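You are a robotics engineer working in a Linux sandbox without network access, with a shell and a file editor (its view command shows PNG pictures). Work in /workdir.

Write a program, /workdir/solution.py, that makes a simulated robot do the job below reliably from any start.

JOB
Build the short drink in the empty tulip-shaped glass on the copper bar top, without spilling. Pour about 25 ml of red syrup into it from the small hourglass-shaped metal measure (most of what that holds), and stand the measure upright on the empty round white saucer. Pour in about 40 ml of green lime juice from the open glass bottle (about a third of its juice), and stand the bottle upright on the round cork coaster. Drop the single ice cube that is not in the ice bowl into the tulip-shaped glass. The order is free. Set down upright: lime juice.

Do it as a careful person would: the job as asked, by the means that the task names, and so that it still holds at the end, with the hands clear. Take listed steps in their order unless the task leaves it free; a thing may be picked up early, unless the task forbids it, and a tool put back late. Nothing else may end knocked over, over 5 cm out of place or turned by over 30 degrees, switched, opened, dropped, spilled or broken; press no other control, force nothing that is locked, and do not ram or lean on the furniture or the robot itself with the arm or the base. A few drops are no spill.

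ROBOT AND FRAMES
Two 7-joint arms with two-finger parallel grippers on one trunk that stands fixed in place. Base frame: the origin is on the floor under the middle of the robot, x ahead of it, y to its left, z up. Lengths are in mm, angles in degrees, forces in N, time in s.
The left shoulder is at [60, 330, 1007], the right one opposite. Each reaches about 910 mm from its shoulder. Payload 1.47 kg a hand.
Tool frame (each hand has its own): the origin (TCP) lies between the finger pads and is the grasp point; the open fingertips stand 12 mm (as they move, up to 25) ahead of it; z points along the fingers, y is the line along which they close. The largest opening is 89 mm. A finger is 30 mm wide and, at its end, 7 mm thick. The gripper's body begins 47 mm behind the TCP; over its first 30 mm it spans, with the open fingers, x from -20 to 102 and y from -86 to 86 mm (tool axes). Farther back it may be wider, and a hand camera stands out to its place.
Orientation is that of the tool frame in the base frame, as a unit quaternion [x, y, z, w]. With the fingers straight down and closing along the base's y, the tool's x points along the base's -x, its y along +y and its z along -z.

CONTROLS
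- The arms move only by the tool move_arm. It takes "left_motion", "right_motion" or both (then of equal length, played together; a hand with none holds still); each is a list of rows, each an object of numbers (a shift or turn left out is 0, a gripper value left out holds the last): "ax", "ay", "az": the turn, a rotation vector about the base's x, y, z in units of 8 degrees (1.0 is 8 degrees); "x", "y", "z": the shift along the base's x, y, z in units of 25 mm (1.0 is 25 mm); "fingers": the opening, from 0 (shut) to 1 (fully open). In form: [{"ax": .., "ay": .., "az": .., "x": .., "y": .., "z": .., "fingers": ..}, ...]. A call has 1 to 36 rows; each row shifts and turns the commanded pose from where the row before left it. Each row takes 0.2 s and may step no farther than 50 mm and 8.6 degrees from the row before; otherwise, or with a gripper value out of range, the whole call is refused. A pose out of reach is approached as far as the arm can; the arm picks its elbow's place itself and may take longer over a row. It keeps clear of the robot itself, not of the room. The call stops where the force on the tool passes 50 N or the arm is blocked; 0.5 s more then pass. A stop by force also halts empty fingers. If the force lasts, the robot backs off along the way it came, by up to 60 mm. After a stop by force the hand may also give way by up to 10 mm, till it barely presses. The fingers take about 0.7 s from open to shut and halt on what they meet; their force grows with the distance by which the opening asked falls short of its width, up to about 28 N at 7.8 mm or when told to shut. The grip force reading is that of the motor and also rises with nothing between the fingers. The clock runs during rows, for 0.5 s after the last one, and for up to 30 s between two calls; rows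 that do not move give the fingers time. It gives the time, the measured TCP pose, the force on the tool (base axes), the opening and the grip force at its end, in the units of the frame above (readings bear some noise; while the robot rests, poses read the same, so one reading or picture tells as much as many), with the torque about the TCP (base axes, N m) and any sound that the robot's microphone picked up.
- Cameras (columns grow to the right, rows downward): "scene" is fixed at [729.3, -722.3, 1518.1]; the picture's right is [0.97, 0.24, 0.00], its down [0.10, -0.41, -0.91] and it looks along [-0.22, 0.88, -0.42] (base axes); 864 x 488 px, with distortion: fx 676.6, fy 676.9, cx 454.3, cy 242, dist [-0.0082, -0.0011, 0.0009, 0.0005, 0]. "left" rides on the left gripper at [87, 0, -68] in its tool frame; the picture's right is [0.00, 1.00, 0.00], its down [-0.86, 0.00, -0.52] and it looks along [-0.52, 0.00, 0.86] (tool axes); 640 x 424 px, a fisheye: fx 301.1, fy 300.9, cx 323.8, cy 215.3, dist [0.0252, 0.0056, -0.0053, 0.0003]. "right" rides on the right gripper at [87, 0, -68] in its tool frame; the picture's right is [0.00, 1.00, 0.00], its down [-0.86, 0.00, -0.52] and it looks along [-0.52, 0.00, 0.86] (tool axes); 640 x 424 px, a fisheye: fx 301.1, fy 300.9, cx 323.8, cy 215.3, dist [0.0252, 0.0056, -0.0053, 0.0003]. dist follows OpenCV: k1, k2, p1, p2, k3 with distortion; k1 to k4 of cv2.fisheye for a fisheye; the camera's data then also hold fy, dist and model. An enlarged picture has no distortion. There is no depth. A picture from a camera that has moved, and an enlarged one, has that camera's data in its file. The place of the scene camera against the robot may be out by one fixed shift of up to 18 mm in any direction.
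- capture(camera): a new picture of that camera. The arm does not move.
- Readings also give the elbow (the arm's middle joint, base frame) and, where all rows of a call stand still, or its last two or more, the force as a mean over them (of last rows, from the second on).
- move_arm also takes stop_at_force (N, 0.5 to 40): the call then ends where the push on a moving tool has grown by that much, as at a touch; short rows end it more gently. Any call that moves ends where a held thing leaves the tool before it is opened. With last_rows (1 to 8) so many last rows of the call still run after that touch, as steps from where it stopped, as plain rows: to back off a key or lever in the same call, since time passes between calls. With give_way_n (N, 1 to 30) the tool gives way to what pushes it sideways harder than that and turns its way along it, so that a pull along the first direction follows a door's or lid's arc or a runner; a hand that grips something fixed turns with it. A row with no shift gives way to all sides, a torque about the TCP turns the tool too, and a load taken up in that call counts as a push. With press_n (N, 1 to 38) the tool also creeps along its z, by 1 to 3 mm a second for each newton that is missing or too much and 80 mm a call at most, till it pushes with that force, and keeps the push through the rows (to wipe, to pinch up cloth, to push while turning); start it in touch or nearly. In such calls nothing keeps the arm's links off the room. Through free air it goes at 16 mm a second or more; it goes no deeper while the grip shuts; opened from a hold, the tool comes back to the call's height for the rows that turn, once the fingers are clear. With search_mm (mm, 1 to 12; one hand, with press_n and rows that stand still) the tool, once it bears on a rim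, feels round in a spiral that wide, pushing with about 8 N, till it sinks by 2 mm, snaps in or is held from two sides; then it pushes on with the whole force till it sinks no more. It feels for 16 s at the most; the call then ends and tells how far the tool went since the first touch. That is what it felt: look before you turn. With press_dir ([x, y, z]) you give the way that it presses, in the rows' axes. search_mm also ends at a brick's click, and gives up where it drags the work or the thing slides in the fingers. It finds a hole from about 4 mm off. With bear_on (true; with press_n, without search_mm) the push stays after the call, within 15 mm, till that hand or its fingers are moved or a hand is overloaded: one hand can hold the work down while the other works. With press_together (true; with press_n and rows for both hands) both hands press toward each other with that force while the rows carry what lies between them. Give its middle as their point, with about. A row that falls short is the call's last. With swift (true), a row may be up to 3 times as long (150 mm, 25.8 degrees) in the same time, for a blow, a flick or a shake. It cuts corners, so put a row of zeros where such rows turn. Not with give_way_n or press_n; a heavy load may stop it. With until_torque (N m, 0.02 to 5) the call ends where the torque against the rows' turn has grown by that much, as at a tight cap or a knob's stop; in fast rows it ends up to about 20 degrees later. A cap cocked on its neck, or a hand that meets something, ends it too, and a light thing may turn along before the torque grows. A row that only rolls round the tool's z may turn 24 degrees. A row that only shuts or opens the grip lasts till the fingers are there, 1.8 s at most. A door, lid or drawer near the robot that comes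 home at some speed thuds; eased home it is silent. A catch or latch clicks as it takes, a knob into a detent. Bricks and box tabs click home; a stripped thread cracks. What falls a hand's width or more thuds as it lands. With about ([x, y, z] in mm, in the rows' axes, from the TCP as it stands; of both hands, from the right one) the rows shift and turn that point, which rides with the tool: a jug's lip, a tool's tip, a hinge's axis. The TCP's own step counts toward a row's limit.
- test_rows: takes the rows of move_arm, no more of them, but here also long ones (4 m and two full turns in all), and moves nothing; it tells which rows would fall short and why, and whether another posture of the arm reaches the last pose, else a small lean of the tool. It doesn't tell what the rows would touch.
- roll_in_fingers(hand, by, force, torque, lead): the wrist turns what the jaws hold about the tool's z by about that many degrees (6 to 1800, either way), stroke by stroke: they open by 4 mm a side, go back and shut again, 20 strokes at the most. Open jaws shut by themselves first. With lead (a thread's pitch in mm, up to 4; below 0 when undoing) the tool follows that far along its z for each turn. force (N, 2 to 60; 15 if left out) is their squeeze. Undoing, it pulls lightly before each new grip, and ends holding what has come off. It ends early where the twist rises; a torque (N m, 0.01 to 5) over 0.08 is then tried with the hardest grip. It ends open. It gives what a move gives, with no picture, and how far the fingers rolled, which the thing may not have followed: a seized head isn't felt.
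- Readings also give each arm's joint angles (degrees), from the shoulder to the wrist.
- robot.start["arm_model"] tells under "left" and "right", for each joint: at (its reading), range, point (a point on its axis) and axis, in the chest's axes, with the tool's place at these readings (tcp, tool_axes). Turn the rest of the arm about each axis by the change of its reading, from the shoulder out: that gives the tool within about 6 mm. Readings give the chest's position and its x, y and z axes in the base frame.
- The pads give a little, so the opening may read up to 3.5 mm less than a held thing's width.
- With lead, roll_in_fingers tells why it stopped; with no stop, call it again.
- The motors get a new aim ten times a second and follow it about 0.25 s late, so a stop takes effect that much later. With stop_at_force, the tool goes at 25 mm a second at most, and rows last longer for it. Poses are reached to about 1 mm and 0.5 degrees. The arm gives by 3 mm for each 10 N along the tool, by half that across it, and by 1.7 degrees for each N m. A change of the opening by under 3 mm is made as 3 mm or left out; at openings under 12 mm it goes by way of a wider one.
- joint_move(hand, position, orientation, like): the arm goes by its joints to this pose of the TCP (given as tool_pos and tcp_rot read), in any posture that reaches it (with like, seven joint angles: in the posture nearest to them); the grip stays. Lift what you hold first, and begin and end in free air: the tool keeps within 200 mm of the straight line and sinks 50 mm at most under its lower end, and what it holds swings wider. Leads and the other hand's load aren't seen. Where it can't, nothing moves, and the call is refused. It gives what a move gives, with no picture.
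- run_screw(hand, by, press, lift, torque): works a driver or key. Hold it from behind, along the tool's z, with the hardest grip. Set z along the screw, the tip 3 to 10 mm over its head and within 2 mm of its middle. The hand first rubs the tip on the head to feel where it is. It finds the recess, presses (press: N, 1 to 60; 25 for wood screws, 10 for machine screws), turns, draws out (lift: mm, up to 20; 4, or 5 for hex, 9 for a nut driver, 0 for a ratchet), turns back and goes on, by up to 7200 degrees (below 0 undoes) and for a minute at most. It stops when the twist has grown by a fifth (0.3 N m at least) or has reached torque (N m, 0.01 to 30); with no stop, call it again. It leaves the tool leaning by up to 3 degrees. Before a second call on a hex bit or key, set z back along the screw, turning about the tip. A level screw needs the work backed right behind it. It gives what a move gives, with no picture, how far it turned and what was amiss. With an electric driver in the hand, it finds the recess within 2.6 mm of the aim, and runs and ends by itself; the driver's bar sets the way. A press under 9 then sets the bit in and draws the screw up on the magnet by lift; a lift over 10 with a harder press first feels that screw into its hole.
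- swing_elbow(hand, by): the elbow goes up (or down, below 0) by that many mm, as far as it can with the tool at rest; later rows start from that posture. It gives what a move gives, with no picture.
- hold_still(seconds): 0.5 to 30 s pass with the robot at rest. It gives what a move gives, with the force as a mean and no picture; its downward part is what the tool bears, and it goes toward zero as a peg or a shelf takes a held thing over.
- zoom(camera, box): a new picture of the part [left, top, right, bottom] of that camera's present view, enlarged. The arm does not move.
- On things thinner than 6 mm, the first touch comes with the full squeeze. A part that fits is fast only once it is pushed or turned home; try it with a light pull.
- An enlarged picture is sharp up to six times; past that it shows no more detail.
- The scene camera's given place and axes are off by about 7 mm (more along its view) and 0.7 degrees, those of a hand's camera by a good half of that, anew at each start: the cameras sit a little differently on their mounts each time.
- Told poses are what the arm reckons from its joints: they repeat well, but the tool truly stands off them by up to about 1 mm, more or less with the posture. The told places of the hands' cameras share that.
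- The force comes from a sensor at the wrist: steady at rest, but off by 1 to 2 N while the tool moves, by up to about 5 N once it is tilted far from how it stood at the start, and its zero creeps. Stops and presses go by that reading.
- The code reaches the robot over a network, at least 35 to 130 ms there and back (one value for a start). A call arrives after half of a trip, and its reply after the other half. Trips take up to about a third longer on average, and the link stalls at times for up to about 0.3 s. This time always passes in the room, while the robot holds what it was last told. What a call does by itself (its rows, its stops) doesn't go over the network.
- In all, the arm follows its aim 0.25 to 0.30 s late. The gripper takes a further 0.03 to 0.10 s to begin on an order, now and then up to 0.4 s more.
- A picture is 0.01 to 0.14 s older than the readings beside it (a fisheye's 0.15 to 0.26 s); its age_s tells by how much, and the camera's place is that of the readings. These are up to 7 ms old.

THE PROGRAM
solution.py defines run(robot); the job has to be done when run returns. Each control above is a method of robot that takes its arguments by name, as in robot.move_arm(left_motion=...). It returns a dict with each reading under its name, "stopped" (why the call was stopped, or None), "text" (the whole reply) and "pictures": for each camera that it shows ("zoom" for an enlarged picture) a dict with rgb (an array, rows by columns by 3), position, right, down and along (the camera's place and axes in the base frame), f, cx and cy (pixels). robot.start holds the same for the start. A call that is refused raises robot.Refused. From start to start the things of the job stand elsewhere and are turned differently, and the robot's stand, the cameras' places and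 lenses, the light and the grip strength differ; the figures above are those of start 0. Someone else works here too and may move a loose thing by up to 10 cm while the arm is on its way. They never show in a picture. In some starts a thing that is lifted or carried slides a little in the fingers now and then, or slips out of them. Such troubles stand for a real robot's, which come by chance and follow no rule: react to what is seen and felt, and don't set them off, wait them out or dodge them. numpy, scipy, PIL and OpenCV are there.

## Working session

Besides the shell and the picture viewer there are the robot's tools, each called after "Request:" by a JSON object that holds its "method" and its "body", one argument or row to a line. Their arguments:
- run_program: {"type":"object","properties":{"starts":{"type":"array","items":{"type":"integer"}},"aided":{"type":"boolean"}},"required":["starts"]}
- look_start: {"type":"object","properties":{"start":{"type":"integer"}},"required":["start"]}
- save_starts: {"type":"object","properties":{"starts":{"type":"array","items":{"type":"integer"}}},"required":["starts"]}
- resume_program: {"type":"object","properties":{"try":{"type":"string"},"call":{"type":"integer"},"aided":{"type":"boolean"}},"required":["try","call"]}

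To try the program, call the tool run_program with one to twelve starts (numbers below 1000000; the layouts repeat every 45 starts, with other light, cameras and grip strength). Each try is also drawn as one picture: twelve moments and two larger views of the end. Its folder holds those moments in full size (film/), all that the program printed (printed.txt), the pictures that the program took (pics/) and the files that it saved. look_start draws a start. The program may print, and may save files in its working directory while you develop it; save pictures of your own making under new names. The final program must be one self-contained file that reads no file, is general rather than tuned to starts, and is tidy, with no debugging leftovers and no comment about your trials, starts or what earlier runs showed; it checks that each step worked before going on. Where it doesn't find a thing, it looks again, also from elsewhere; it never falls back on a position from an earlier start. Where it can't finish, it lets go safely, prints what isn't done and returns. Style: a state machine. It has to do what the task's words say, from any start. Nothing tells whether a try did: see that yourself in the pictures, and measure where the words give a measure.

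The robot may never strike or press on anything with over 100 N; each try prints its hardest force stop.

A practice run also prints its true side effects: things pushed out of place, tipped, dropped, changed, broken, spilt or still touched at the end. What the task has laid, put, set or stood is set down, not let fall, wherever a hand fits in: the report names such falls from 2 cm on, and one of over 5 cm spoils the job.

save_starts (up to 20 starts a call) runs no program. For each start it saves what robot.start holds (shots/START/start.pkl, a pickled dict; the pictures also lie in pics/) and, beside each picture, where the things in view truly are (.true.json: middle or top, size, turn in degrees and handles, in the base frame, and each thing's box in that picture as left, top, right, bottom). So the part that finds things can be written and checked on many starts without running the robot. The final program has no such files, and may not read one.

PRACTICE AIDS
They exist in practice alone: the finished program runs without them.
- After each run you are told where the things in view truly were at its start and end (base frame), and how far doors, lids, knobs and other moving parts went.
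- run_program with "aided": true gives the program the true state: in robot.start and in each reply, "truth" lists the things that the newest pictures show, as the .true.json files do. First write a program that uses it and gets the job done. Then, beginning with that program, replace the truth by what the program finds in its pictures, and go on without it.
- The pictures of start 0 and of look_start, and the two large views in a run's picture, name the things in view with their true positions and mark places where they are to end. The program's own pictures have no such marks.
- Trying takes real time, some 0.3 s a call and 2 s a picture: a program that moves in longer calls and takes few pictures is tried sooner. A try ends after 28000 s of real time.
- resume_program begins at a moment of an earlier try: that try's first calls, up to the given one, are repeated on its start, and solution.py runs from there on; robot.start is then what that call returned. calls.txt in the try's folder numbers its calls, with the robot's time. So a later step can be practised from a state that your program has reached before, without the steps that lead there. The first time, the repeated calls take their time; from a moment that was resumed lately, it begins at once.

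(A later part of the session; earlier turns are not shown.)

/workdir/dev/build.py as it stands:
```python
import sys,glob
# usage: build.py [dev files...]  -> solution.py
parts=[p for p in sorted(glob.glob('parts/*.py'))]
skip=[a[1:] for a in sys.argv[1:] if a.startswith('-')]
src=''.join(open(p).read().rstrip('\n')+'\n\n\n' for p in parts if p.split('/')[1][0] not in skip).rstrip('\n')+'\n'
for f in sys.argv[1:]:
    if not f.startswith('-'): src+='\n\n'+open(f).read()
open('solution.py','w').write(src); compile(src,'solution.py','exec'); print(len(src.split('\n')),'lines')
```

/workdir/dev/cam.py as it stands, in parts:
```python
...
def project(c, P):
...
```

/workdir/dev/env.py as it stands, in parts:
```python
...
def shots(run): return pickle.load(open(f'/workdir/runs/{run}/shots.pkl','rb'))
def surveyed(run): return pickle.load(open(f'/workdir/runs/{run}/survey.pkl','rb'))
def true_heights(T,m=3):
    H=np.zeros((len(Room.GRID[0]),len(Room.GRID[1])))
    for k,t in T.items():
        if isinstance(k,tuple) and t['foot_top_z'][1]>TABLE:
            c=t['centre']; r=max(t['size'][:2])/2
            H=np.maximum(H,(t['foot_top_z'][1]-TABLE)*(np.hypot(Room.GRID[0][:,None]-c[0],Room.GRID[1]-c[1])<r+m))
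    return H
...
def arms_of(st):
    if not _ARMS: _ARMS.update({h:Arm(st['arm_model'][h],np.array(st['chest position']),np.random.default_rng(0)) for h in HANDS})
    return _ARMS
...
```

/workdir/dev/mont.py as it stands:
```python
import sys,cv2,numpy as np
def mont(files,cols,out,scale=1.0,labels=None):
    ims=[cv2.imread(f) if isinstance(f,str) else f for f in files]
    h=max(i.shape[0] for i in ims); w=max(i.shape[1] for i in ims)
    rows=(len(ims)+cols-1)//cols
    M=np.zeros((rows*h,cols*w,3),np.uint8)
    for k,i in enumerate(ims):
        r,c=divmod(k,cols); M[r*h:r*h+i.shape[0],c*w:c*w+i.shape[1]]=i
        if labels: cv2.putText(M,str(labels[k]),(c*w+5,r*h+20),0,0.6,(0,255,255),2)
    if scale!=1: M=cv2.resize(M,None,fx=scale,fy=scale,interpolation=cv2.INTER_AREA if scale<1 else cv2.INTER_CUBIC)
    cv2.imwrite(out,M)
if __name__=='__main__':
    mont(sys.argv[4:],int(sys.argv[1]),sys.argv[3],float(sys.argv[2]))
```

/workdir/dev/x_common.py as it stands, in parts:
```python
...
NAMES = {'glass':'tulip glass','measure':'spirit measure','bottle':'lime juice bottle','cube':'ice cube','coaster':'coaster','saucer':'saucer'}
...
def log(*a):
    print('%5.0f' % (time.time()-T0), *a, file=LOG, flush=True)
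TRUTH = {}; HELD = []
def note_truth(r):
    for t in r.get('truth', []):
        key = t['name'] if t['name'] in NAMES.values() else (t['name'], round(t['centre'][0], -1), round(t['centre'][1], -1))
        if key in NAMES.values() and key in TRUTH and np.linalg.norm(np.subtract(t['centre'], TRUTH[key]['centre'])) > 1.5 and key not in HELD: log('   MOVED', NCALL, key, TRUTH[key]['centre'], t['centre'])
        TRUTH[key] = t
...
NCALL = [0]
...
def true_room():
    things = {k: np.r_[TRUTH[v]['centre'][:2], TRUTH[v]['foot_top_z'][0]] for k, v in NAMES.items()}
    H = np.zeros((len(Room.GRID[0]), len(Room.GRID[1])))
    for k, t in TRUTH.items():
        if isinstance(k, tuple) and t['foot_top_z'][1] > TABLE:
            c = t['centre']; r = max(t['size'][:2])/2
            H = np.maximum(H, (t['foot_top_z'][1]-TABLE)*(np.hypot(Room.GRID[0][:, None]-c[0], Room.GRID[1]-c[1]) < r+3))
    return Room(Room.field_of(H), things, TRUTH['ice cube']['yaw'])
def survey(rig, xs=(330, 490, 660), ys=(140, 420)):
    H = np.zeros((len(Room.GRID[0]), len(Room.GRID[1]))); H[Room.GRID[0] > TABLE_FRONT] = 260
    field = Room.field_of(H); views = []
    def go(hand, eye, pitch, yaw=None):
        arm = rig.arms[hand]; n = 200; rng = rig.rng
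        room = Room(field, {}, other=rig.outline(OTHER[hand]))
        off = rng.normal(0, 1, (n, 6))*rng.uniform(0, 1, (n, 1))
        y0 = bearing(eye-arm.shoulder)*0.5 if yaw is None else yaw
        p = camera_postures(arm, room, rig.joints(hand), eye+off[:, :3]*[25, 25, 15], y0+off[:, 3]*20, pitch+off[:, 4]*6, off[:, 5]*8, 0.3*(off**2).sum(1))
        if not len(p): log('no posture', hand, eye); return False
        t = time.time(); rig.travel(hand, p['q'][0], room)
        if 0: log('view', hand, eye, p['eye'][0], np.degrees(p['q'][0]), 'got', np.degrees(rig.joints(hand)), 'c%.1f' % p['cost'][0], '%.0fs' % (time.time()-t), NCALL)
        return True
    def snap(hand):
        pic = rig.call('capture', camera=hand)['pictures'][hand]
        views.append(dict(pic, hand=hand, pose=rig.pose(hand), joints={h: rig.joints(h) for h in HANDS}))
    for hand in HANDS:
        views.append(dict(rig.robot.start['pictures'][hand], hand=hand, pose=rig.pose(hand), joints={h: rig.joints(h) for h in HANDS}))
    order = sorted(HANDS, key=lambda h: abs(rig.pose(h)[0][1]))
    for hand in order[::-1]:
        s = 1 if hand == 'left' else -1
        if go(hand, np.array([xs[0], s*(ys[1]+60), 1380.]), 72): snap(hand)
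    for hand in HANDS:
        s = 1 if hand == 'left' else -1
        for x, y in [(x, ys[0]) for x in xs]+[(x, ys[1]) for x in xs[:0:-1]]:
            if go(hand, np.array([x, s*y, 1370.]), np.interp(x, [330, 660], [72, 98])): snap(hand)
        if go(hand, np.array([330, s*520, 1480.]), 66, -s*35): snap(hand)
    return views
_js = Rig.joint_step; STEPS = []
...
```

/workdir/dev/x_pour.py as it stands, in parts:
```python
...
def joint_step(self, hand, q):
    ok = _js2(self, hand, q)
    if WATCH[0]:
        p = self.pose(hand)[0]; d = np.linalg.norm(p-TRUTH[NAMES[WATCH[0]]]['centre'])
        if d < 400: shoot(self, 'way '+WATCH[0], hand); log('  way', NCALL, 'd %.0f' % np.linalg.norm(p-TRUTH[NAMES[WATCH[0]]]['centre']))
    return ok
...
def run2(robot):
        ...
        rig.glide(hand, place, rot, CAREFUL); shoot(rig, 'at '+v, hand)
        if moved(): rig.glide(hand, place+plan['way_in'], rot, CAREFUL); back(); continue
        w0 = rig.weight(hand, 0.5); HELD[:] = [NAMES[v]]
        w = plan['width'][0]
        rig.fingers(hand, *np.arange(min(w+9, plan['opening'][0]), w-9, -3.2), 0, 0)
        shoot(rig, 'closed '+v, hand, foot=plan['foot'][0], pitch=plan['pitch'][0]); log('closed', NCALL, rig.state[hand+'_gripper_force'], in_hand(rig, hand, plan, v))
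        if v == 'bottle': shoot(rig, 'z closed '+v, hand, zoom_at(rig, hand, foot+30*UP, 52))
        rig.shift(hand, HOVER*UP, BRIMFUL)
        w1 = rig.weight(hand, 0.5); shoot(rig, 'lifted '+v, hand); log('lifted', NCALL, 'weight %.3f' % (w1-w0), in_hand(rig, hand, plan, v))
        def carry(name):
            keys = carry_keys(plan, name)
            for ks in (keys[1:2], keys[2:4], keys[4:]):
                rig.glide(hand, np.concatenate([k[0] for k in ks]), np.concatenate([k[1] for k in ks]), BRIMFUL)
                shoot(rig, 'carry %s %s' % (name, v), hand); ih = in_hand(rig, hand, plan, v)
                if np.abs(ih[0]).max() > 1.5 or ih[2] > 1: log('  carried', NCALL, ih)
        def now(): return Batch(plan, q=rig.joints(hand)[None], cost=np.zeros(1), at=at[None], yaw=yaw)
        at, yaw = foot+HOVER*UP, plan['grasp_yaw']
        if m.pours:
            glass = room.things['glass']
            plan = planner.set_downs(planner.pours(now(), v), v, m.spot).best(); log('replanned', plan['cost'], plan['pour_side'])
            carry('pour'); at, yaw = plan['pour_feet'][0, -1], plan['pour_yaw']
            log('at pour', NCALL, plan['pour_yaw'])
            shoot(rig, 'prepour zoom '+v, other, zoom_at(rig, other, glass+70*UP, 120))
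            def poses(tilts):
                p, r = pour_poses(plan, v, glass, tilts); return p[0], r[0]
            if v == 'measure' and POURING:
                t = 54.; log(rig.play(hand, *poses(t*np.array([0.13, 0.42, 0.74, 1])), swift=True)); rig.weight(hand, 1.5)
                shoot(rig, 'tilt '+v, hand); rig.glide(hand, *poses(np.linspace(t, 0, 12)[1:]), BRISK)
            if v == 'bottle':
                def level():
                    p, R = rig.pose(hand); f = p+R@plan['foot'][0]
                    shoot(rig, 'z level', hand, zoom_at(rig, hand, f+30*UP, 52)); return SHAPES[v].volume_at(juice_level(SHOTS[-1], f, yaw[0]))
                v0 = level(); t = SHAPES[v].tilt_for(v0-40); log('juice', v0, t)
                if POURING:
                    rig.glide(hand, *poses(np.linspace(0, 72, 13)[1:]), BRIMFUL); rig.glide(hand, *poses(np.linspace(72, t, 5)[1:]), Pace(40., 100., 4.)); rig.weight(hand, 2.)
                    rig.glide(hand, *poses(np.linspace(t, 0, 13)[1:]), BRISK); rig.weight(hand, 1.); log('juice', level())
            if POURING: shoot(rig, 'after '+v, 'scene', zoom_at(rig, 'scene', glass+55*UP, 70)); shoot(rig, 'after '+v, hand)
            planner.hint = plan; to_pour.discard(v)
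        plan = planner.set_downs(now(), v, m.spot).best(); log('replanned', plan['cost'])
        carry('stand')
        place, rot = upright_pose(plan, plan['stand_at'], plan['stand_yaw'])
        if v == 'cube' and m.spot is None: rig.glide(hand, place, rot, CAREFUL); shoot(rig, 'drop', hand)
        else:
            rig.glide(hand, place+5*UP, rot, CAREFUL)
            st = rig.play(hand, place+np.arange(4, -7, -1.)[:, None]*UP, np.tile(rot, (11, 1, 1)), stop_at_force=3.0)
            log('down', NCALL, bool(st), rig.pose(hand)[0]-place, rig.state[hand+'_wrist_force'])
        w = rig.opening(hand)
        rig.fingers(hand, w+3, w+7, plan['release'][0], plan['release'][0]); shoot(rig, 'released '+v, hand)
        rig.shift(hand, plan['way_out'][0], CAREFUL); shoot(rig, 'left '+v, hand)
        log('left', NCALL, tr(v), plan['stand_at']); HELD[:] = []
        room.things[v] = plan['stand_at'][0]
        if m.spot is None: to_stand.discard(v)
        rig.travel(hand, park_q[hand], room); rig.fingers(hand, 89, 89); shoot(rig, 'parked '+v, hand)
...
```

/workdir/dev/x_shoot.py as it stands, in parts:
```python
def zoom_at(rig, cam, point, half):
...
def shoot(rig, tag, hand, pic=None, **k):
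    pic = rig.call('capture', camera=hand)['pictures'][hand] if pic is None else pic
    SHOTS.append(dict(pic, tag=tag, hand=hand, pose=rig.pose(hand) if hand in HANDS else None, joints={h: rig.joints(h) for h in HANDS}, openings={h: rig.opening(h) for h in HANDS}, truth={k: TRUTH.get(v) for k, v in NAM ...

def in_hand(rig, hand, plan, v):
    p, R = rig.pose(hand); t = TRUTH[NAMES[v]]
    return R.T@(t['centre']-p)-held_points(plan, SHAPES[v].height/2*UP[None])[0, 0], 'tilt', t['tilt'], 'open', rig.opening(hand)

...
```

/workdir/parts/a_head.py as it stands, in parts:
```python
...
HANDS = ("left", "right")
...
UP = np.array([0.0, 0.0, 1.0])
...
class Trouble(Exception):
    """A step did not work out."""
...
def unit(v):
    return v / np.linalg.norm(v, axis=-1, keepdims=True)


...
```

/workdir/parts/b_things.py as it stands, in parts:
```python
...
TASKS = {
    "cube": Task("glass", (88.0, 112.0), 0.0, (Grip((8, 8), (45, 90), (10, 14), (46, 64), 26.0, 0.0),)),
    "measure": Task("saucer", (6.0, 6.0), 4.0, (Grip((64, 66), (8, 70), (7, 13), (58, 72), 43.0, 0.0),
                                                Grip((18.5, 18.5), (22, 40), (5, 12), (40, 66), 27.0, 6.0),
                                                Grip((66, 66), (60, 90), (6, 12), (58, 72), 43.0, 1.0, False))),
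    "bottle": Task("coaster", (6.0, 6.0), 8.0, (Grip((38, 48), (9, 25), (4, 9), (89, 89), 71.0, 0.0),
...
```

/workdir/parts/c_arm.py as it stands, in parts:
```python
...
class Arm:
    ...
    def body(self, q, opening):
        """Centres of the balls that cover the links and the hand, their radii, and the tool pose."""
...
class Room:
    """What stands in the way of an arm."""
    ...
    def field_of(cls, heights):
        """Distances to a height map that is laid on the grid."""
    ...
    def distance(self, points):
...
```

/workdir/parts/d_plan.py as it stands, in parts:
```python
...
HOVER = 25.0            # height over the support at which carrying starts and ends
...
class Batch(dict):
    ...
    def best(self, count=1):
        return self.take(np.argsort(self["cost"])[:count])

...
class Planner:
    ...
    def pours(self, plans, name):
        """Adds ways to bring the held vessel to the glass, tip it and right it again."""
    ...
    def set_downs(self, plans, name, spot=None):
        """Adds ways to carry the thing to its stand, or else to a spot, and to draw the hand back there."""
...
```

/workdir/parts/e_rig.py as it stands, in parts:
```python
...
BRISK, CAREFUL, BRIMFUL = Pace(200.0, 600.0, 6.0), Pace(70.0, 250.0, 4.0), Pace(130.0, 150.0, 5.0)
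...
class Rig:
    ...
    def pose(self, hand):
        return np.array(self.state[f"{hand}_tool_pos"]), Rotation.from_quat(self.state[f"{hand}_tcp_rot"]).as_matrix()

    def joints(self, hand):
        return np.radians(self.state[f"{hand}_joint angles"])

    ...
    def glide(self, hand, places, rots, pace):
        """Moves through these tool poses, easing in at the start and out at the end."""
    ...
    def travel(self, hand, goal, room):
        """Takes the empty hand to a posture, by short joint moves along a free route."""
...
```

View /workdir/view/a.png

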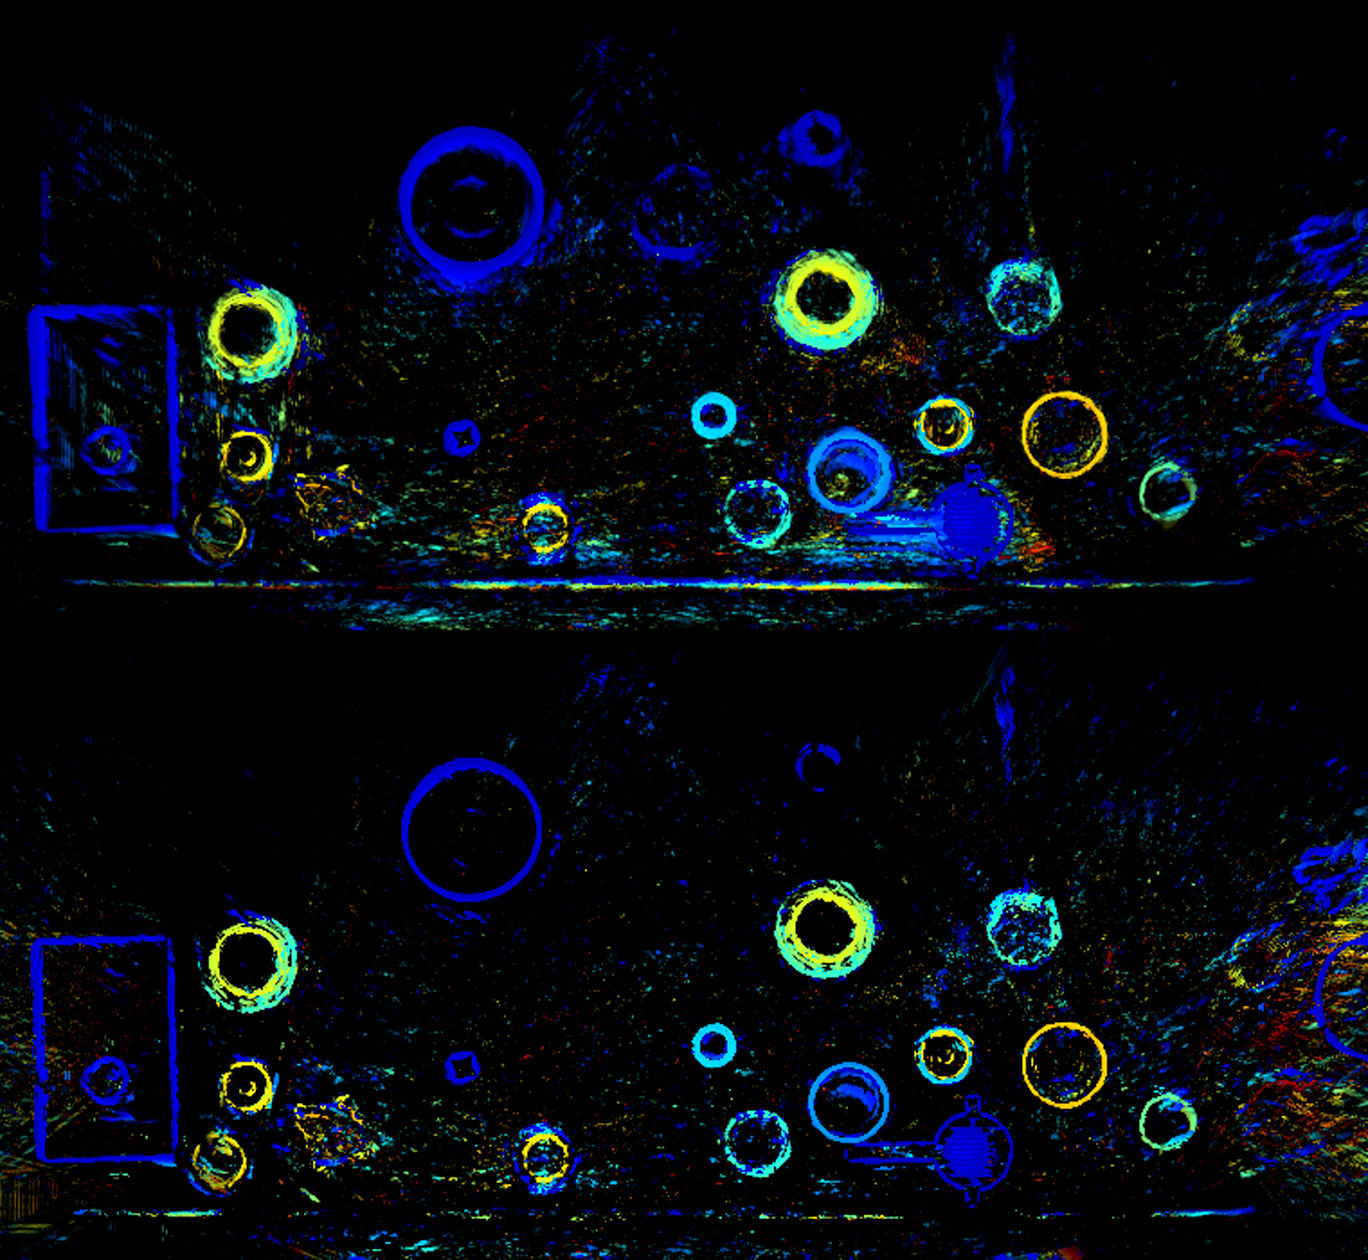

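```bash
cd /workdir; python3 - <<'EOF'
p='dev/x_common.py'; s=open(p).read()
a=s.index("    order = sorted(HANDS"); b=s.index("    return views")
s=s[:a]+'''    EYES = [(300, 490), (290, 280), (310, 70), (450, 170), (600, 60), (740, 160), (590, 280), (730, 400), (610, 520), (460, 380), (440, 620)]
    SIDE = dict(left=1, right=-1)
    for hand in sorted(HANDS, key=lambda h: -SIDE[h]*rig.pose(h)[0][1]):
        x, y = EYES[0]
        if go(hand, np.array([x, SIDE[hand]*y, 1380.]), 72): snap(hand)
    for hand in HANDS:
        s = SIDE[hand]
        for x, y in EYES[1:]:
            if go(hand, np.array([x, s*y, 1370.]), np.interp(x, [300, 740], [72, 90])): snap(hand)
        if go(hand, np.array([330, s*520, 1480.]), 62, -s*40): snap(hand)
'''+s[b:]
s=s.replace("views.append(dict(pic, hand=hand, pose=rig.pose(hand), joints={h: rig.joints(h) for h in HANDS}))","views.append(dict(pic, hand=hand, pose=rig.pose(hand), joints={h: rig.joints(h) for h in HANDS}, truth={k: TRUTH.get(v) for k, v in NAMES.items()}))")
s=s.replace("        t = time.time(); rig.travel(hand, p['q'][0], room)\n","        try: rig.travel(hand, p['q'][0], room)\n        except Trouble as e: log('view failed', eye, e); return False\n")
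s=s.replace("        if key in NAMES.values() and key in TRUTH and np","        if key == 'ice cube' and t['centre'][2] > 975 and t['centre'][1] < -700: continue\n        if key in NAMES.values() and key in TRUTH and np")
open(p,'w').write(s)
p='dev/x_pour.py'; s=open(p).read()
s=s.replace("""            for ks in (keys[1:2], keys[2:4], keys[4:]):
                rig.glide(hand, np.concatenate([k[0] for k in ks]), np.concatenate([k[1] for k in ks]), BRIMFUL)
                shoot(rig, 'carry %s %s' % (name, v), hand); ih = in_hand(rig, hand, plan, v)
                if np.abs(ih[0]).max() > 1.5 or ih[2] > 1: log('  carried', NCALL, ih)
""","""            for ks in (keys[1:],):
                rig.glide(hand, np.concatenate([k[0] for k in ks]), np.concatenate([k[1] for k in ks]), BRIMFUL)
                shoot(rig, 'carry %s %s' % (name, v), hand, foot=plan['foot'][0], pitch=plan['pitch'][0]); ih = in_hand(rig, hand, plan, v)
                if np.abs(ih[0]).max() > 1.5 or ih[2] > 1: log('  carried', NCALL, ih)
            target = room.things['glass' if name == 'pour' else TASKS[v].stand]
            shoot(rig, 'watch %s %s' % (name, v), other, zoom_at(rig, other, target+50*UP, 150)); shoot(rig, 'watch %s %s' % (name, v), 'scene', zoom_at(rig, 'scene', target+50*UP, 150))
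            if np.linalg.norm(TRUTH[NAMES[v]]['centre']-rig.pose(hand)[0]) > 110: raise Trouble('dropped')
            for k in ('glass', 'saucer', 'coaster'):
                if np.linalg.norm(true_room().things[k]-room.things[k]) > 6: raise Trouble('moved '+k)
""")
s=s.replace("""            shoot(rig, 'prepour zoom '+v, other, zoom_at(rig, other, glass+70*UP, 120))\n""","")
s=s.replace("np.arange(4, -7, -1.)[:, None]*UP, np.tile(rot, (11, 1, 1))","np.arange(18, -7, -1.5)[:, None]*UP, np.tile(rot, (17, 1, 1))").replace("rig.glide(hand, place+5*UP, rot, CAREFUL)","rig.glide(hand, place+19.5*UP, rot, CAREFUL)")
s=s.replace("shoot(rig, 'lifted '+v, hand);","shoot(rig, 'lifted '+v, hand, foot=plan['foot'][0], pitch=plan['pitch'][0]);")
s=s.replace("        if d < 400: shoot","        if d < 260: shoot")
s=s.replace("plan = planner.set_downs(planner.pours(now(), v), v, m.spot).best();","plan = retry(lambda: planner.set_downs(planner.pours(now(), v), v, m.spot));").replace("plan = planner.set_downs(now(), v, m.spot).best();","plan = retry(lambda: planner.set_downs(now(), v, m.spot));")
s=s.replace("        at, yaw = foot+HOVER*UP, plan['grasp_yaw']\n","        at, yaw = foot+HOVER*UP, plan['grasp_yaw']\n        def retry(f):\n            for planner.effort in (0.3, 1.5):\n                p = f()\n                if len(p): return p.best()\n            raise Trouble('no replan')\n")
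open(p,'w').write(s)
EOF
python3 dev/build.py dev/x_common.py dev/x_shoot.py dev/x_pour.py
```

```text
1275 lines
```

Request:
{"method": "run_program", "body": {
  "starts": [6,7,8,9,10,11],
  "aided": true
}}

```text
start 6: the program ran to its end; ended at 164 s after 98 calls; force stops 0; side effects: jigger is still touched; picture: runs/029_start6/film.png
truly, at the start (base frame, mm): spirit measure middle [630.0, 132.0, 984.0], turned 146.0 degrees; tulip glass middle [472.0, -58.0, 995.0], turned -50.0 degrees; saucer middle [796.0, 379.0, 950.0], turned 101.0 degrees; lime juice bottle middle [502.0, 159.0, 1025.0], turned -31.0 degrees; coaster middle [809.0, 39.0, 943.0], turned 91.0 degrees; ice cube middle [391.0, 105.0, 952.0], turned 90.0 degrees; mint sprig middle [438.0, 390.0, 1106.0], turned 64.0 degrees; long mocktail middle [438.0, 390.0, 1018.0], turned 90.0 degrees; nozzle cap middle [525.0, -288.0, 1113.0], turned 90.0 degrees; bottle cap middle [406.0, 516.0, 1106.0], turned 100.0 degrees; juice cup middle [472.0, -182.0, 975.0], turned 90.0 degrees; nozzle cap middle [489.0, 486.0, 1113.0], turned 90.0 degrees; hibiscus syrup bottle middle [525.0, -288.0, 1021.0], turned 90.0 degrees; cocktail strainer middle [418.0, -271.0, 947.0], turned 90.0 degrees; glass bottle middle [406.0, 516.0, 1025.0], turned 100.0 degrees; tea syrup bottle middle [489.0, 486.0, 1021.0], turned 90.0 degrees
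truly, at the end (base frame, mm): spirit measure middle [795.0, 378.0, 1019.0], turned -118.0 degrees; tulip glass middle [472.0, -58.0, 995.0], turned -50.0 degrees; saucer middle [796.0, 379.0, 950.0], turned 101.0 degrees; lime juice bottle middle [502.0, 159.0, 1025.0], turned -31.0 degrees; coaster middle [809.0, 39.0, 943.0], turned 91.0 degrees; ice cube middle [391.0, 105.0, 952.0], turned 90.0 degrees; tin lid middle [627.0, 485.0, 1085.0], turned 59.0 degrees; tea tin middle [627.0, 485.0, 1015.0], turned 59.0 degrees; tea cupboard drawer middle [901.0, 385.0, 779.0], slid to 0.0 (shut 0.0, open 475.0); nozzle cap middle [489.0, 486.0, 1113.0], turned 90.0 degrees; tea syrup bottle middle [489.0, 486.0, 1021.0], turned 90.0 degrees; ginger slice middle [583.0, 615.0, 947.0], turned 33.0 degrees; ginger slice middle [612.0, 641.0, 947.0], turned 66.0 degrees; mint sprig middle [438.0, 390.0, 1106.0], turned 64.0 degrees; long mocktail middle [438.0, 390.0, 1018.0], turned 90.0 degrees; shaker top middle [450.0, -535.0, 1004.0], turned 90.0 degrees
truly, parts that move: tea cupboard drawer slides from 0 (shut) to 475 (open) mm: 0 at the start, 0 to 0 on the way, 0 at the end

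start 7: the program ran to its end; ended at 289 s after 185 calls; force stops 0; side effects: none; picture: runs/029_start7/film.png
truly, at the start (base frame, mm): spirit measure middle [570.0, -37.0, 984.0], turned 71.0 degrees; tulip glass middle [530.0, -128.0, 995.0], turned -119.0 degrees; saucer middle [707.0, 249.0, 950.0], turned 18.0 degrees; lime juice bottle middle [395.0, 166.0, 1025.0], turned -23.0 degrees; coaster middle [781.0, -19.0, 943.0], turned 27.0 degrees; ice cube middle [413.0, -27.0, 952.0], turned 30.0 degrees; mint sprig middle [438.0, 340.0, 1106.0], turned 64.0 degrees; nozzle cap middle [525.0, -338.0, 1113.0], turned 90.0 degrees; juice cup middle [472.0, -232.0, 975.0], turned 90.0 degrees; long mocktail middle [438.0, 340.0, 1018.0], turned 90.0 degrees; bottle cap middle [406.0, 466.0, 1106.0], turned 100.0 degrees; nozzle cap middle [489.0, 436.0, 1113.0], turned 90.0 degrees; hibiscus syrup bottle middle [525.0, -338.0, 1021.0], turned 90.0 degrees; cocktail strainer middle [418.0, -321.0, 947.0], turned 90.0 degrees; tin lid middle [666.0, -206.0, 1085.0], turned 118.0 degrees
truly, at the end (base frame, mm): spirit measure middle [707.0, 248.0, 990.0], turned -122.0 degrees; tulip glass middle [530.0, -128.0, 995.0], turned -119.0 degrees; saucer middle [707.0, 249.0, 950.0], turned 18.0 degrees; lime juice bottle middle [782.0, -20.0, 1030.0], turned -93.0 degrees; coaster middle [781.0, -19.0, 943.0], turned 27.0 degrees; ice cube middle [533.0, -131.0, 965.0], turned 37.0 degrees; bottle cap middle [406.0, 466.0, 1106.0], turned 100.0 degrees; nozzle cap middle [489.0, 436.0, 1113.0], turned 90.0 degrees; mint sprig middle [438.0, 344.0, 1106.0], turned 66.0 degrees; nozzle cap middle [525.0, -338.0, 1113.0], turned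 90.0 degrees; glass bottle middle [406.0, 466.0, 1025.0], turned 100.0 degrees; shaker top middle [450.0, -585.0, 1004.0], turned 90.0 degrees; shaker tin middle [515.0, -470.0, 1027.0], turned 90.0 degrees; tea syrup bottle middle [489.0, 436.0, 1021.0], turned 90.0 degrees; tin lid middle [627.0, 435.0, 1085.0], turned 59.0 degrees; tea carafe middle [460.0, -710.0, 1065.0], turned 90.0 degrees

start 8: the program ran to its end; ended at 144 s after 86 calls; force stops 0; side effects: jigger is still touched; picture: runs/029_start8/film.png
truly, at the start (base frame, mm): spirit measure middle [668.0, 279.0, 984.0], turned 142.0 degrees; tulip glass middle [403.0, 0.0, 995.0], turned 76.0 degrees; saucer middle [835.0, 270.0, 950.0], turned 104.0 degrees; lime juice bottle middle [471.0, 204.0, 1025.0], turned -42.0 degrees; coaster middle [875.0, 45.0, 943.0], turned 134.0 degrees; ice cube middle [531.0, 61.0, 952.0], turned -74.0 degrees; bottle cap middle [406.0, 466.0, 1106.0], turned 100.0 degrees; glass bottle middle [406.0, 466.0, 1025.0], turned 100.0 degrees; nozzle cap middle [489.0, 436.0, 1113.0], turned 90.0 degrees; mint sprig middle [438.0, 340.0, 1106.0], turned 64.0 degrees; tea syrup bottle middle [489.0, 436.0, 1021.0], turned 90.0 degrees; lime middle [495.0, 591.0, 968.0], turned 93.0 degrees; juice cup middle [472.0, -232.0, 975.0], turned 90.0 degrees; nozzle cap middle [525.0, -338.0, 1113.0], turned 90.0 degrees; long mocktail middle [438.0, 340.0, 1018.0], turned 90.0 degrees; tin lid middle [666.0, -206.0, 1085.0], turned 118.0 degrees
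truly, at the end (base frame, mm): spirit measure middle [836.0, 271.0, 1019.0], turned 72.0 degrees; tulip glass middle [403.0, 0.0, 995.0], turned 76.0 degrees; saucer middle [835.0, 270.0, 950.0], turned 104.0 degrees; lime juice bottle middle [471.0, 204.0, 1025.0], turned -42.0 degrees; coaster middle [875.0, 45.0, 943.0], turned 134.0 degrees; ice cube middle [531.0, 61.0, 952.0], turned -74.0 degrees; tin lid middle [627.0, 435.0, 1085.0], turned 59.0 degrees; tea tin middle [627.0, 435.0, 1015.0], turned 59.0 degrees; tea cupboard drawer middle [901.0, 335.0, 779.0], slid to 0.0 (shut 0.0, open 475.0); nozzle cap middle [525.0, -338.0, 1113.0], turned 90.0 degrees; nozzle cap middle [489.0, 436.0, 1113.0], turned 90.0 degrees; tea syrup bottle middle [489.0, 436.0, 1021.0], turned 90.0 degrees; shaker top middle [450.0, -585.0, 1004.0], turned 90.0 degrees; shaker tin middle [515.0, -470.0, 1027.0], turned 90.0 degrees; mint sprig middle [438.0, 340.0, 1106.0], turned 64.0 degrees; ginger slice middle [583.0, 564.0, 947.0], turned 33.0 degrees
truly, parts that move: tea cupboard drawer slides from 0 (shut) to 475 (open) mm: 0 at the start, 0 to 0 on the way, 0 at the end

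start 9: the program ran to its end; ended at 321 s after 213 calls; force stops 0; side effects: none; picture: runs/029_start9/film.png
truly, at the start (base frame, mm): spirit measure middle [568.0, -54.0, 984.0], turned 161.0 degrees; tulip glass middle [735.0, -1.0, 995.0], turned 141.0 degrees; saucer middle [919.0, 179.0, 950.0], turned 96.0 degrees; lime juice bottle middle [595.0, 191.0, 1025.0], turned -137.0 degrees; coaster middle [871.0, -16.0, 943.0], turned -130.0 degrees; ice cube middle [537.0, -120.0, 952.0], turned 20.0 degrees; mint sprig middle [588.0, 340.0, 1106.0], turned 64.0 degrees; bottle cap middle [556.0, 466.0, 1106.0], turned 100.0 degrees; long mocktail middle [588.0, 340.0, 1018.0], turned 90.0 degrees; nozzle cap middle [639.0, 436.0, 1113.0], turned 90.0 degrees; glass bottle middle [556.0, 466.0, 1025.0], turned 100.0 degrees
truly, at the end (base frame, mm): spirit measure middle [919.0, 178.0, 990.0], turned 146.0 degrees; tulip glass middle [735.0, -1.0, 995.0], turned 141.0 degrees; saucer middle [919.0, 179.0, 950.0], turned 96.0 degrees; lime juice bottle middle [872.0, -15.0, 1030.0], turned -118.0 degrees; coaster middle [871.0, -16.0, 943.0], turned -130.0 degrees; bottle cap middle [556.0, 466.0, 1106.0], turned 100.0 degrees; mint sprig middle [588.0, 340.0, 1106.0], turned 64.0 degrees; nozzle cap middle [639.0, 436.0, 1113.0], turned 90.0 degrees; glass bottle middle [556.0, 466.0, 1025.0], turned 100.0 degrees; shaker top middle [600.0, -585.0, 1004.0], turned 90.0 degrees

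start 10: the program ran to its end; ended at 143 s after 92 calls; force stops 0; side effects: jigger is still touched; picture: runs/029_start10/film.png
truly, at the start (base frame, mm): spirit measure middle [608.0, 60.0, 984.0], turned 95.0 degrees; tulip glass middle [417.0, 101.0, 995.0], turned 12.0 degrees; saucer middle [792.0, 334.0, 950.0], turned -151.0 degrees; lime juice bottle middle [562.0, 418.0, 1025.0], turned 107.0 degrees; coaster middle [845.0, 94.0, 943.0], turned 49.0 degrees; ice cube middle [389.0, 318.0, 952.0], turned 17.0 degrees; mint sprig middle [438.0, 490.0, 1106.0], turned 64.0 degrees; nozzle cap middle [525.0, -188.0, 1113.0], turned 90.0 degrees; juice cup middle [472.0, -82.0, 975.0], turned 90.0 degrees; hibiscus syrup bottle middle [525.0, -188.0, 1021.0], turned 90.0 degrees; cocktail strainer middle [418.0, -171.0, 947.0], turned 90.0 degrees; long mocktail middle [438.0, 490.0, 1018.0], turned 90.0 degrees; tin lid middle [666.0, -56.0, 1085.0], turned 118.0 degrees; bottle cap middle [406.0, 616.0, 1106.0], turned 100.0 degrees; nozzle cap middle [489.0, 586.0, 1113.0], turned 90.0 degrees; tea tin middle [666.0, -56.0, 1015.0], turned 118.0 degrees
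truly, at the end (base frame, mm): spirit measure middle [793.0, 334.0, 1021.0], turned 136.0 degrees; tulip glass middle [417.0, 101.0, 995.0], turned 12.0 degrees; saucer middle [792.0, 334.0, 950.0], turned -151.0 degrees; lime juice bottle middle [562.0, 418.0, 1025.0], turned 107.0 degrees; coaster middle [845.0, 94.0, 943.0], turned 49.0 degrees; ice cube middle [389.0, 318.0, 952.0], turned 17.0 degrees; tin lid middle [627.0, 585.0, 1085.0], turned 59.0 degrees; tea tin middle [627.0, 585.0, 1015.0], turned 59.0 degrees; tea cupboard drawer middle [901.0, 485.0, 779.0], slid to 0.0 (shut 0.0, open 475.0); tea carafe middle [460.0, -560.0, 1065.0], turned 90.0 degrees; shaker top middle [450.0, -435.0, 1004.0], turned 90.0 degrees; mint sprig middle [438.0, 490.0, 1106.0], turned 64.0 degrees; steel straw middle [440.0, -688.0, 1043.0], turned -38.0 degrees; long mocktail middle [438.0, 490.0, 1018.0], turned 90.0 degrees; steel straw middle [415.0, -710.0, 1044.0], turned -144.0 degrees; tea syrup bottle middle [489.0, 586.0, 1021.0], turned 90.0 degrees
truly, parts that move: tea cupboard drawer slides from 0 (shut) to 475 (open) mm: 0 at the start, 0 to 0 on the way, 0 at the end

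start 11: the program ran to its end; ended at 281 s after 186 calls; force stops 0; side effects: none; picture: runs/029_start11/film.png
truly, at the start (base frame, mm): spirit measure middle [511.0, 298.0, 984.0], turned 129.0 degrees; tulip glass middle [524.0, 11.0, 995.0], turned 179.0 degrees; saucer middle [883.0, 271.0, 950.0], turned -46.0 degrees; lime juice bottle middle [597.0, 214.0, 1025.0], turned -174.0 degrees; coaster middle [653.0, 50.0, 943.0], turned -165.0 degrees; ice cube middle [512.0, 185.0, 952.0], turned 87.0 degrees; nozzle cap middle [525.0, -288.0, 1113.0], turned 90.0 degrees; juice cup middle [472.0, -182.0, 975.0], turned 90.0 degrees; mint sprig middle [438.0, 390.0, 1106.0], turned 64.0 degrees; hibiscus syrup bottle middle [525.0, -288.0, 1021.0], turned 90.0 degrees; cocktail strainer middle [418.0, -271.0, 947.0], turned 90.0 degrees; tin lid middle [666.0, -156.0, 1085.0], turned 118.0 degrees; bottle cap middle [406.0, 516.0, 1106.0], turned 100.0 degrees; long mocktail middle [438.0, 390.0, 1018.0], turned 90.0 degrees; nozzle cap middle [489.0, 486.0, 1113.0], turned 90.0 degrees; tea tin middle [666.0, -156.0, 1015.0], turned 118.0 degrees
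truly, at the end (base frame, mm): spirit measure middle [883.0, 272.0, 990.0], turned 56.0 degrees; tulip glass middle [524.0, 11.0, 995.0], turned 179.0 degrees; saucer middle [883.0, 271.0, 950.0], turned -46.0 degrees; lime juice bottle middle [653.0, 50.0, 1030.0], turned 111.0 degrees; coaster middle [653.0, 50.0, 943.0], turned -165.0 degrees; ice cube middle [524.0, 10.0, 965.0], turned 104.0 degrees; bottle cap middle [406.0, 516.0, 1106.0], turned 100.0 degrees; nozzle cap middle [489.0, 486.0, 1113.0], turned 90.0 degrees; mint sprig middle [438.0, 390.0, 1106.0], turned 64.0 degrees; glass bottle middle [406.0, 516.0, 1025.0], turned 100.0 degrees; shaker top middle [450.0, -535.0, 1004.0], turned 90.0 degrees; tea carafe middle [460.0, -660.0, 1065.0], turned 90.0 degrees; nozzle cap middle [525.0, -288.0, 1113.0], turned 90.0 degrees; tea syrup bottle middle [489.0, 486.0, 1021.0], turned 90.0 degrees; shaker tin middle [515.0, -420.0, 1027.0], turned 90.0 degrees; tin lid middle [627.0, 485.0, 1085.0], turned 59.0 degrees
```

```bash
cd /workdir; for s in 6 7 8 9 10 11; do echo == $s; grep -v "way \|step \|replanned\|at pour\|approach cost\|juice \|'glass'" runs/029_start$s/log.txt | sed 's/array//g' | cut -c1-170 | grep -v "^  *\(File\|raise\|carry\|~\|\^\|if \|try\)" | tail -22; done | cut -c1-150
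```

```text
== 6
  209 MOVE [68] measure left True None {'cost': 5.5, 'pitch': 46.1, 'opening': 71.4, 'foot': [-57.9, 0.0, 70.5], 'grasp_yaw': -94.2, 'way_in': [5.2, 7
  234 closed [85] 23.8 (([-0.1,  0.3,  0.1]), 'tilt', 0, 'open', 43.3)
  238 lifted [88] weight 1.010 (([-1. ,  0.1, -0. ]), 'tilt', 0, 'open', 43.3)
  279 Traceback (most recent call last):
KeyError: 'foot_top_z'

== 7
  213 MOVE [70] measure left True None {'cost': 5.6, 'pitch': 42.2, 'opening': 71.4, 'foot': [-62.7, 0.0, 64.9], 'grasp_yaw': -119.8, 'way_in': [6.4, 
  236 closed [84] 27.6 (([-0.5,  0.3,  0.2]), 'tilt', 0, 'open', 43.1)
  240 lifted [87] weight 0.890 (([-0.1,  0. ,  0.6]), 'tilt', 0, 'open', 43.1)
  291 down [98] True [[-0.   0.1  0.8]] [-0.5, 0.5, 1.0]
  296 left [102] ('measure', [707.0, 248.0, 990.0], 'tilt', 0) [[707. 249. 946.]]
  303 MOVE [107] bottle left True None {'cost': 4.2, 'pitch': 16.2, 'opening': 89.0, 'foot': [-55.8, 0.0, 21.6], 'grasp_yaw': 68.4, 'way_in': [-26.4, 
  320 closed [122] 28.0 (([ 0.4, -0.1,  1.5]), 'tilt', 0, 'open', 70.9)
  324 lifted [126] weight 3.290 (([-0.3, -0.6,  1.3]), 'tilt', 0, 'open', 70.9)
  350   carried [133] (([ 0.3, -0.1,  1.6]), 'tilt', 0, 'open', 70.9)
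  359    # 137 move_arm ['the left forearm leant on something, up to 6 N']
  359 down [137] True [[ 0.3 -0.9  0.4]] [0.4, 2.1, 1.8]
  364 left [141] ('bottle', [782.0, -20.0, 1030.0], 'tilt', 0) [[781. -19. 946.]]
  370 MOVE [146] cube right False None {'cost': 3.5, 'pitch': 49.5, 'opening': 63.4, 'foot': [-17.4, 0.0, 30.9], 'grasp_yaw': 30.0, 'way_in': [-21.6, 
  390 closed [164] 27.1 (([-0.5, -0.4,  0.3]), 'tilt', 0, 'open', 26.0)
  394 lifted [167] weight 0.460 (([-0.5, -0.3,  0.4]), 'tilt', 0, 'open', 26.0)
  414 left [177] ('cube', [533.0, -131.0, 965.0], 'tilt', 0) [[ 530.  -128.  1034.9]]
== 8
  188 MOVE [57] measure left True None {'cost': 4.5, 'pitch': 52.2, 'opening': 64.7, 'foot': [-51.8, 0.0, 75.0], 'grasp_yaw': 58.8, 'way_in': [-28.6, 
  210 closed [70] 27.6 (([ 0.6, -0.1,  0.5]), 'tilt', 0, 'open', 43.2)
  214 lifted [73] weight 1.080 (([0.4, 0.2, 0.2]), 'tilt', 0, 'open', 43.2)
  256 Traceback (most recent call last):
KeyError: 'foot_top_z'

== 9
  363 MOVE [70] bottle left True [557.  90. 940.] {'cost': 3.5, 'pitch': 11.8, 'opening': 89.0, 'foot': [-61.6, 0.0, 17.3], 'grasp_yaw': 6.8, 'way_in'
  385 closed [86] 25.5 (([-0.7,  0.1,  0.4]), 'tilt', 0, 'open', 70.1)
  390 lifted [90] weight 3.520 (([-2. ,  0.3,  0.2]), 'tilt', 0, 'open', 70.1)
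  422 down [101] True [[-0.  -0.5  1.5]] [0.8, 0.1, -2.4]
  428 left [105] ('bottle', [557.0, 90.0, 1025.0], 'tilt', 0) [[557.  90. 940.]]
  440 MOVE [111] measure left True None {'cost': 5.5, 'pitch': 16.8, 'opening': 71.9, 'foot': [-77.0, 0.0, 30.3], 'grasp_yaw': 31.2, 'way_in': [-59.4,
  469 closed [127] 25.3 (([-0. ,  0.3, -0.2]), 'tilt', 0, 'open', 43.5)
  475 lifted [130] weight 1.170 (([0.3, 0.3, 0. ]), 'tilt', 0, 'open', 43.5)
  529 down [140] True [[-0.5 -0.7 -0.1]] [0.9, 0.4, -1.3]
  538 left [144] ('measure', [919.0, 178.0, 990.0], 'tilt', 0) [[919. 179. 946.]]
  552 MOVE [149] cube right False None {'cost': 3.4, 'pitch': 55.7, 'opening': 59.5, 'foot': [-14.6, 0.0, 31.4], 'grasp_yaw': 20.0, 'way_in': [-19.6, 
  579 closed [162] 25.6 (([ 0.3, -0.6, -0.3]), 'tilt', 0, 'open', 25.9)
  584 lifted [165] weight 0.400 (([-0.2, -0.3,  0.4]), 'tilt', 0, 'open', 25.9)
  610 left [175] ('cube', [735.0, -1.0, 965.0], 'tilt', 0) [[ 735.    -1.  1034.6]]
  617 MOVE [178] bottle right False None {'cost': 3.2, 'pitch': 20.0, 'opening': 73.0, 'foot': [-139.1, 0.0, 56.9], 'grasp_yaw': 8.4, 'way_in': [-38.7
  647 closed [193] 25.4 (([ 0. , -0.5,  1. ]), 'tilt', 0, 'open', 49.6)
  653 lifted [197] weight 3.620 (([-1. , -1. ,  0.6]), 'tilt', 0, 'open', 49.6)
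  673 down [203] True [[-0.3  0.1  1. ]] [0.8, -0.3, 0.1]
  678 left [207] ('bottle', [872.0, -15.0, 1030.0], 'tilt', 0) [[871. -16. 946.]]
== 10
  191 MOVE [66] measure left True None {'cost': 4.5, 'pitch': 39.1, 'opening': 69.1, 'foot': [-65.8, 0.0, 62.5], 'grasp_yaw': -39.9, 'way_in': [-4.3, 
  214 closed [80] 27.3 (([0.2, 0.1, 0.2]), 'tilt', 0, 'open', 42.8)
  218 lifted [83] weight 0.990 (([ 0.7, -0.5,  0.1]), 'tilt', 0, 'open', 42.8)
  252 Traceback (most recent call last):
KeyError: 'foot_top_z'

== 11
  187 MOVE [70] measure left True None {'cost': 6.3, 'pitch': 27.4, 'opening': 65.9, 'foot': [-72.8, 0.0, 49.2], 'grasp_yaw': 46.6, 'way_in': [-49.3, 
  216 closed [88] 23.7 (([-0.4, -0.5,  0.7]), 'tilt', 0, 'open', 43.2)
  219 lifted [91] weight 1.030 (([-0.2, -0.8,  1.1]), 'tilt', 0, 'open', 43.2)
  271 down [102] True [[-0.6  0.5  1.3]] [-0.4, 0.2, 1.8]
  277 left [106] ('measure', [883.0, 272.0, 990.0], 'tilt', 0) [[883. 271. 946.]]
  282 MOVE [111] bottle left True None {'cost': 8.5, 'pitch': 17.6, 'opening': 89.0, 'foot': [-58.6, 0.0, 25.0], 'grasp_yaw': 9.5, 'way_in': [-37.1, -
  301 closed [128] 23.9 (([ 0.5,  0.2, -0. ]), 'tilt', 0, 'open', 70.8)
  305 lifted [132] weight 3.180 (([ 0.7, -0.5,  0.1]), 'tilt', 0, 'open', 70.8)
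  336 down [143] True [[-0.3  0.  -0.1]] [-1.2, 0.1, -1.0]
  341 left [147] ('bottle', [653.0, 50.0, 1030.0], 'tilt', 0) [[653.  50. 946.]]
  348 MOVE [153] cube right False None {'cost': 3.5, 'pitch': 45.4, 'opening': 59.2, 'foot': [-20.1, 0.0, 30.5], 'grasp_yaw': -3.0, 'way_in': [-54.6, 
  364 closed [167] 23.3 (([ 0. , -0.6, -0.1]), 'tilt', 0, 'open', 26.0)
  366 lifted [170] weight 0.390 (([-0.6,  0.1,  0.7]), 'tilt', 0, 'open', 26.0)
  382 left [180] ('cube', [524.0, 10.0, 965.0], 'tilt', 0) [[ 524.    11.  1032.5]]
```

```bash
cd /workdir; sed -i "s/if isinstance(k, tuple) and t\['foot_top_z'\]\[1\] > TABLE/if isinstance(k, tuple) and t.get('foot_top_z', [0, 0])[1] > TABLE/" dev/x_common.py; sed -i "s/if isinstance(k,tuple) and t\['foot_top_z'\]\[1\]>TABLE/if isinstance(k,tuple) and t.get('foot_top_z',[0,0])[1]>TABLE/" dev/env.py; cat > /tmp/v.py <<'EOF'
exec(open('/workdir/dev/env.py').read())
from cam import project
views,T,st=surveyed('029_start7'); arms=arms_of(st); S=shots('029_start7')
print(sorted({k[0] for k in T if isinstance(k,tuple)}))
print([(k,T[k]['size'],T[k]['foot_top_z']) for k in T if 'mint s' in k[0] or 'mock' in k[0]])
room=Room(Room.field_of(true_heights(T,0)),{})
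for s in S:
    if s['tag'] in('carry stand bottle','released bottle','left bottle'):
        c,r,_,_=arms['left'].body(s['joints']['left'],71.); d=room.distance(c)-r; i=np.argsort(d)[:4]
        print(s['tag'],np.degrees(s['joints']['left']),i,d[i],c[i].tolist().__repr__()[:0],c[i[0]],c[i[1]])
im=cv2.imread('runs/029_start7/film.png'); print(im.shape)
mont([s['rgb'][...,::-1] for s in S if s['tag']=='watch stand bottle'],2,'view/a.png',0.8)
EOF
python3 /tmp/v.py; ls runs/029_start7/film; sed -n 130,142p runs/029_start7/calls.txt
```

```text
['bottle cap', 'cardamom jar', 'cocktail strainer', 'glass bottle', 'hibiscus syrup bottle', 'highball glass', 'juice cup', 'lime', 'long mocktail', 'mint sprig', 'nozzle cap', 'shaker tin', 'shaker top', 'steel straw', 'tea carafe', 'tea syrup bottle', 'tea tin', 'tin lid']
[(('mint sprig', 440.0, 340.0), [101.0, 91.0, 58.0], [1074.0, 1137.0]), (('long mocktail', 440.0, 340.0), [63.0, 63.0, 156.0], [940.0, 1096.0])]
carry stand bottle [   0.9   44.4   44.2   81.  -121.    45.7  106. ] [ 0  5  1 10] [40.  43.  44.  52.1]  [  68.   392.  1014.1] [ 303.3  307.2 1178.6]
released bottle [   1.7   46.    42.9   81.6 -124.    46.   109.1] [ 5  0  1 10] [37.  40.  44.  44.1]  [ 308.   304.9 1171.4] [  69.   391.9 1013.9]
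left bottle [  -2.    31.6   45.8   97.9 -119.1   48.2  114.2] [ 0  1 10  9] [40. 44. 54. 54.]  [  63.1  392.2 1015.5] [ 110.1  397.9 1092.2]
(1000, 1280, 3)
00_0s.png
01_16s.png
02_35s.png
03_51s.png
04_70s.png
05_88s.png
06_132s.png
07_158s.png
08_190s.png
09_213s.png
10_252s.png
11_289s.png
130 213.8 s zoom
131 215.0 s zoom
132 223.4 s move_arm
133 223.5 s capture
134 223.6 s zoom
135 223.7 s zoom
136 225.8 s move_arm
137 229.6 s move_arm
138 231.2 s move_arm
139 231.3 s capture
140 233.8 s move_arm
141 233.9 s capture
142 237.5 s joint_move
```

```bash
cd /workdir; cat > /tmp/v.py <<'EOF'
exec(open('/workdir/dev/env.py').read())
from cam import project
views,T,st=surveyed('029_start7'); arms=arms_of(st); S=shots('029_start7')
def draw(s,J,k=1):
    im=cv2.resize(s['rgb'][...,::-1],None,fx=k,fy=k,interpolation=cv2.INTER_CUBIC)
    for h,q in J.items():
        c,r,_,_=arms[h].body(q,89.)
        for n,(ci,ri) in enumerate(list(zip(c,r))[:21]):
            if (ci-s['position'])@s['along']<150: continue
            d=unit(ci-s['position']); a=unit(np.cross(d,UP)); b=np.cross(d,a); t=np.linspace(0,6.3,30)[:,None]
            cv2.polylines(im,[np.round(project(s,ci+ri*(a*np.cos(t)+b*np.sin(t)))*8*k).astype(np.int32)],False,(0,0,255) if 6<=n<=9 else (0,255,0),1,cv2.LINE_AA,3)
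    return im
sel=[s for s in S if s['hand']=='right' and s['tag'].startswith('ready')]
for r in ('029_start9','029_start11'): sel+=[s for s in shots(r) if s['hand']=='right' and s['tag'].startswith('ready')]
ims=[draw(s,{'left':s['joints']['left']},2)[:,:640] for s in sel if s['tag']!='ready cube']
f=cv2.imread('runs/029_start7/film/09_213s.png'); print(f.shape,len(ims))
mont(ims[:2]+[cv2.resize(f,None,fx=640/f.shape[1],fy=640/f.shape[1])],3,'view/a.png',0.9)
EOF
python3 /tmp/v.py
```

```text
(400, 640, 3) 7
```

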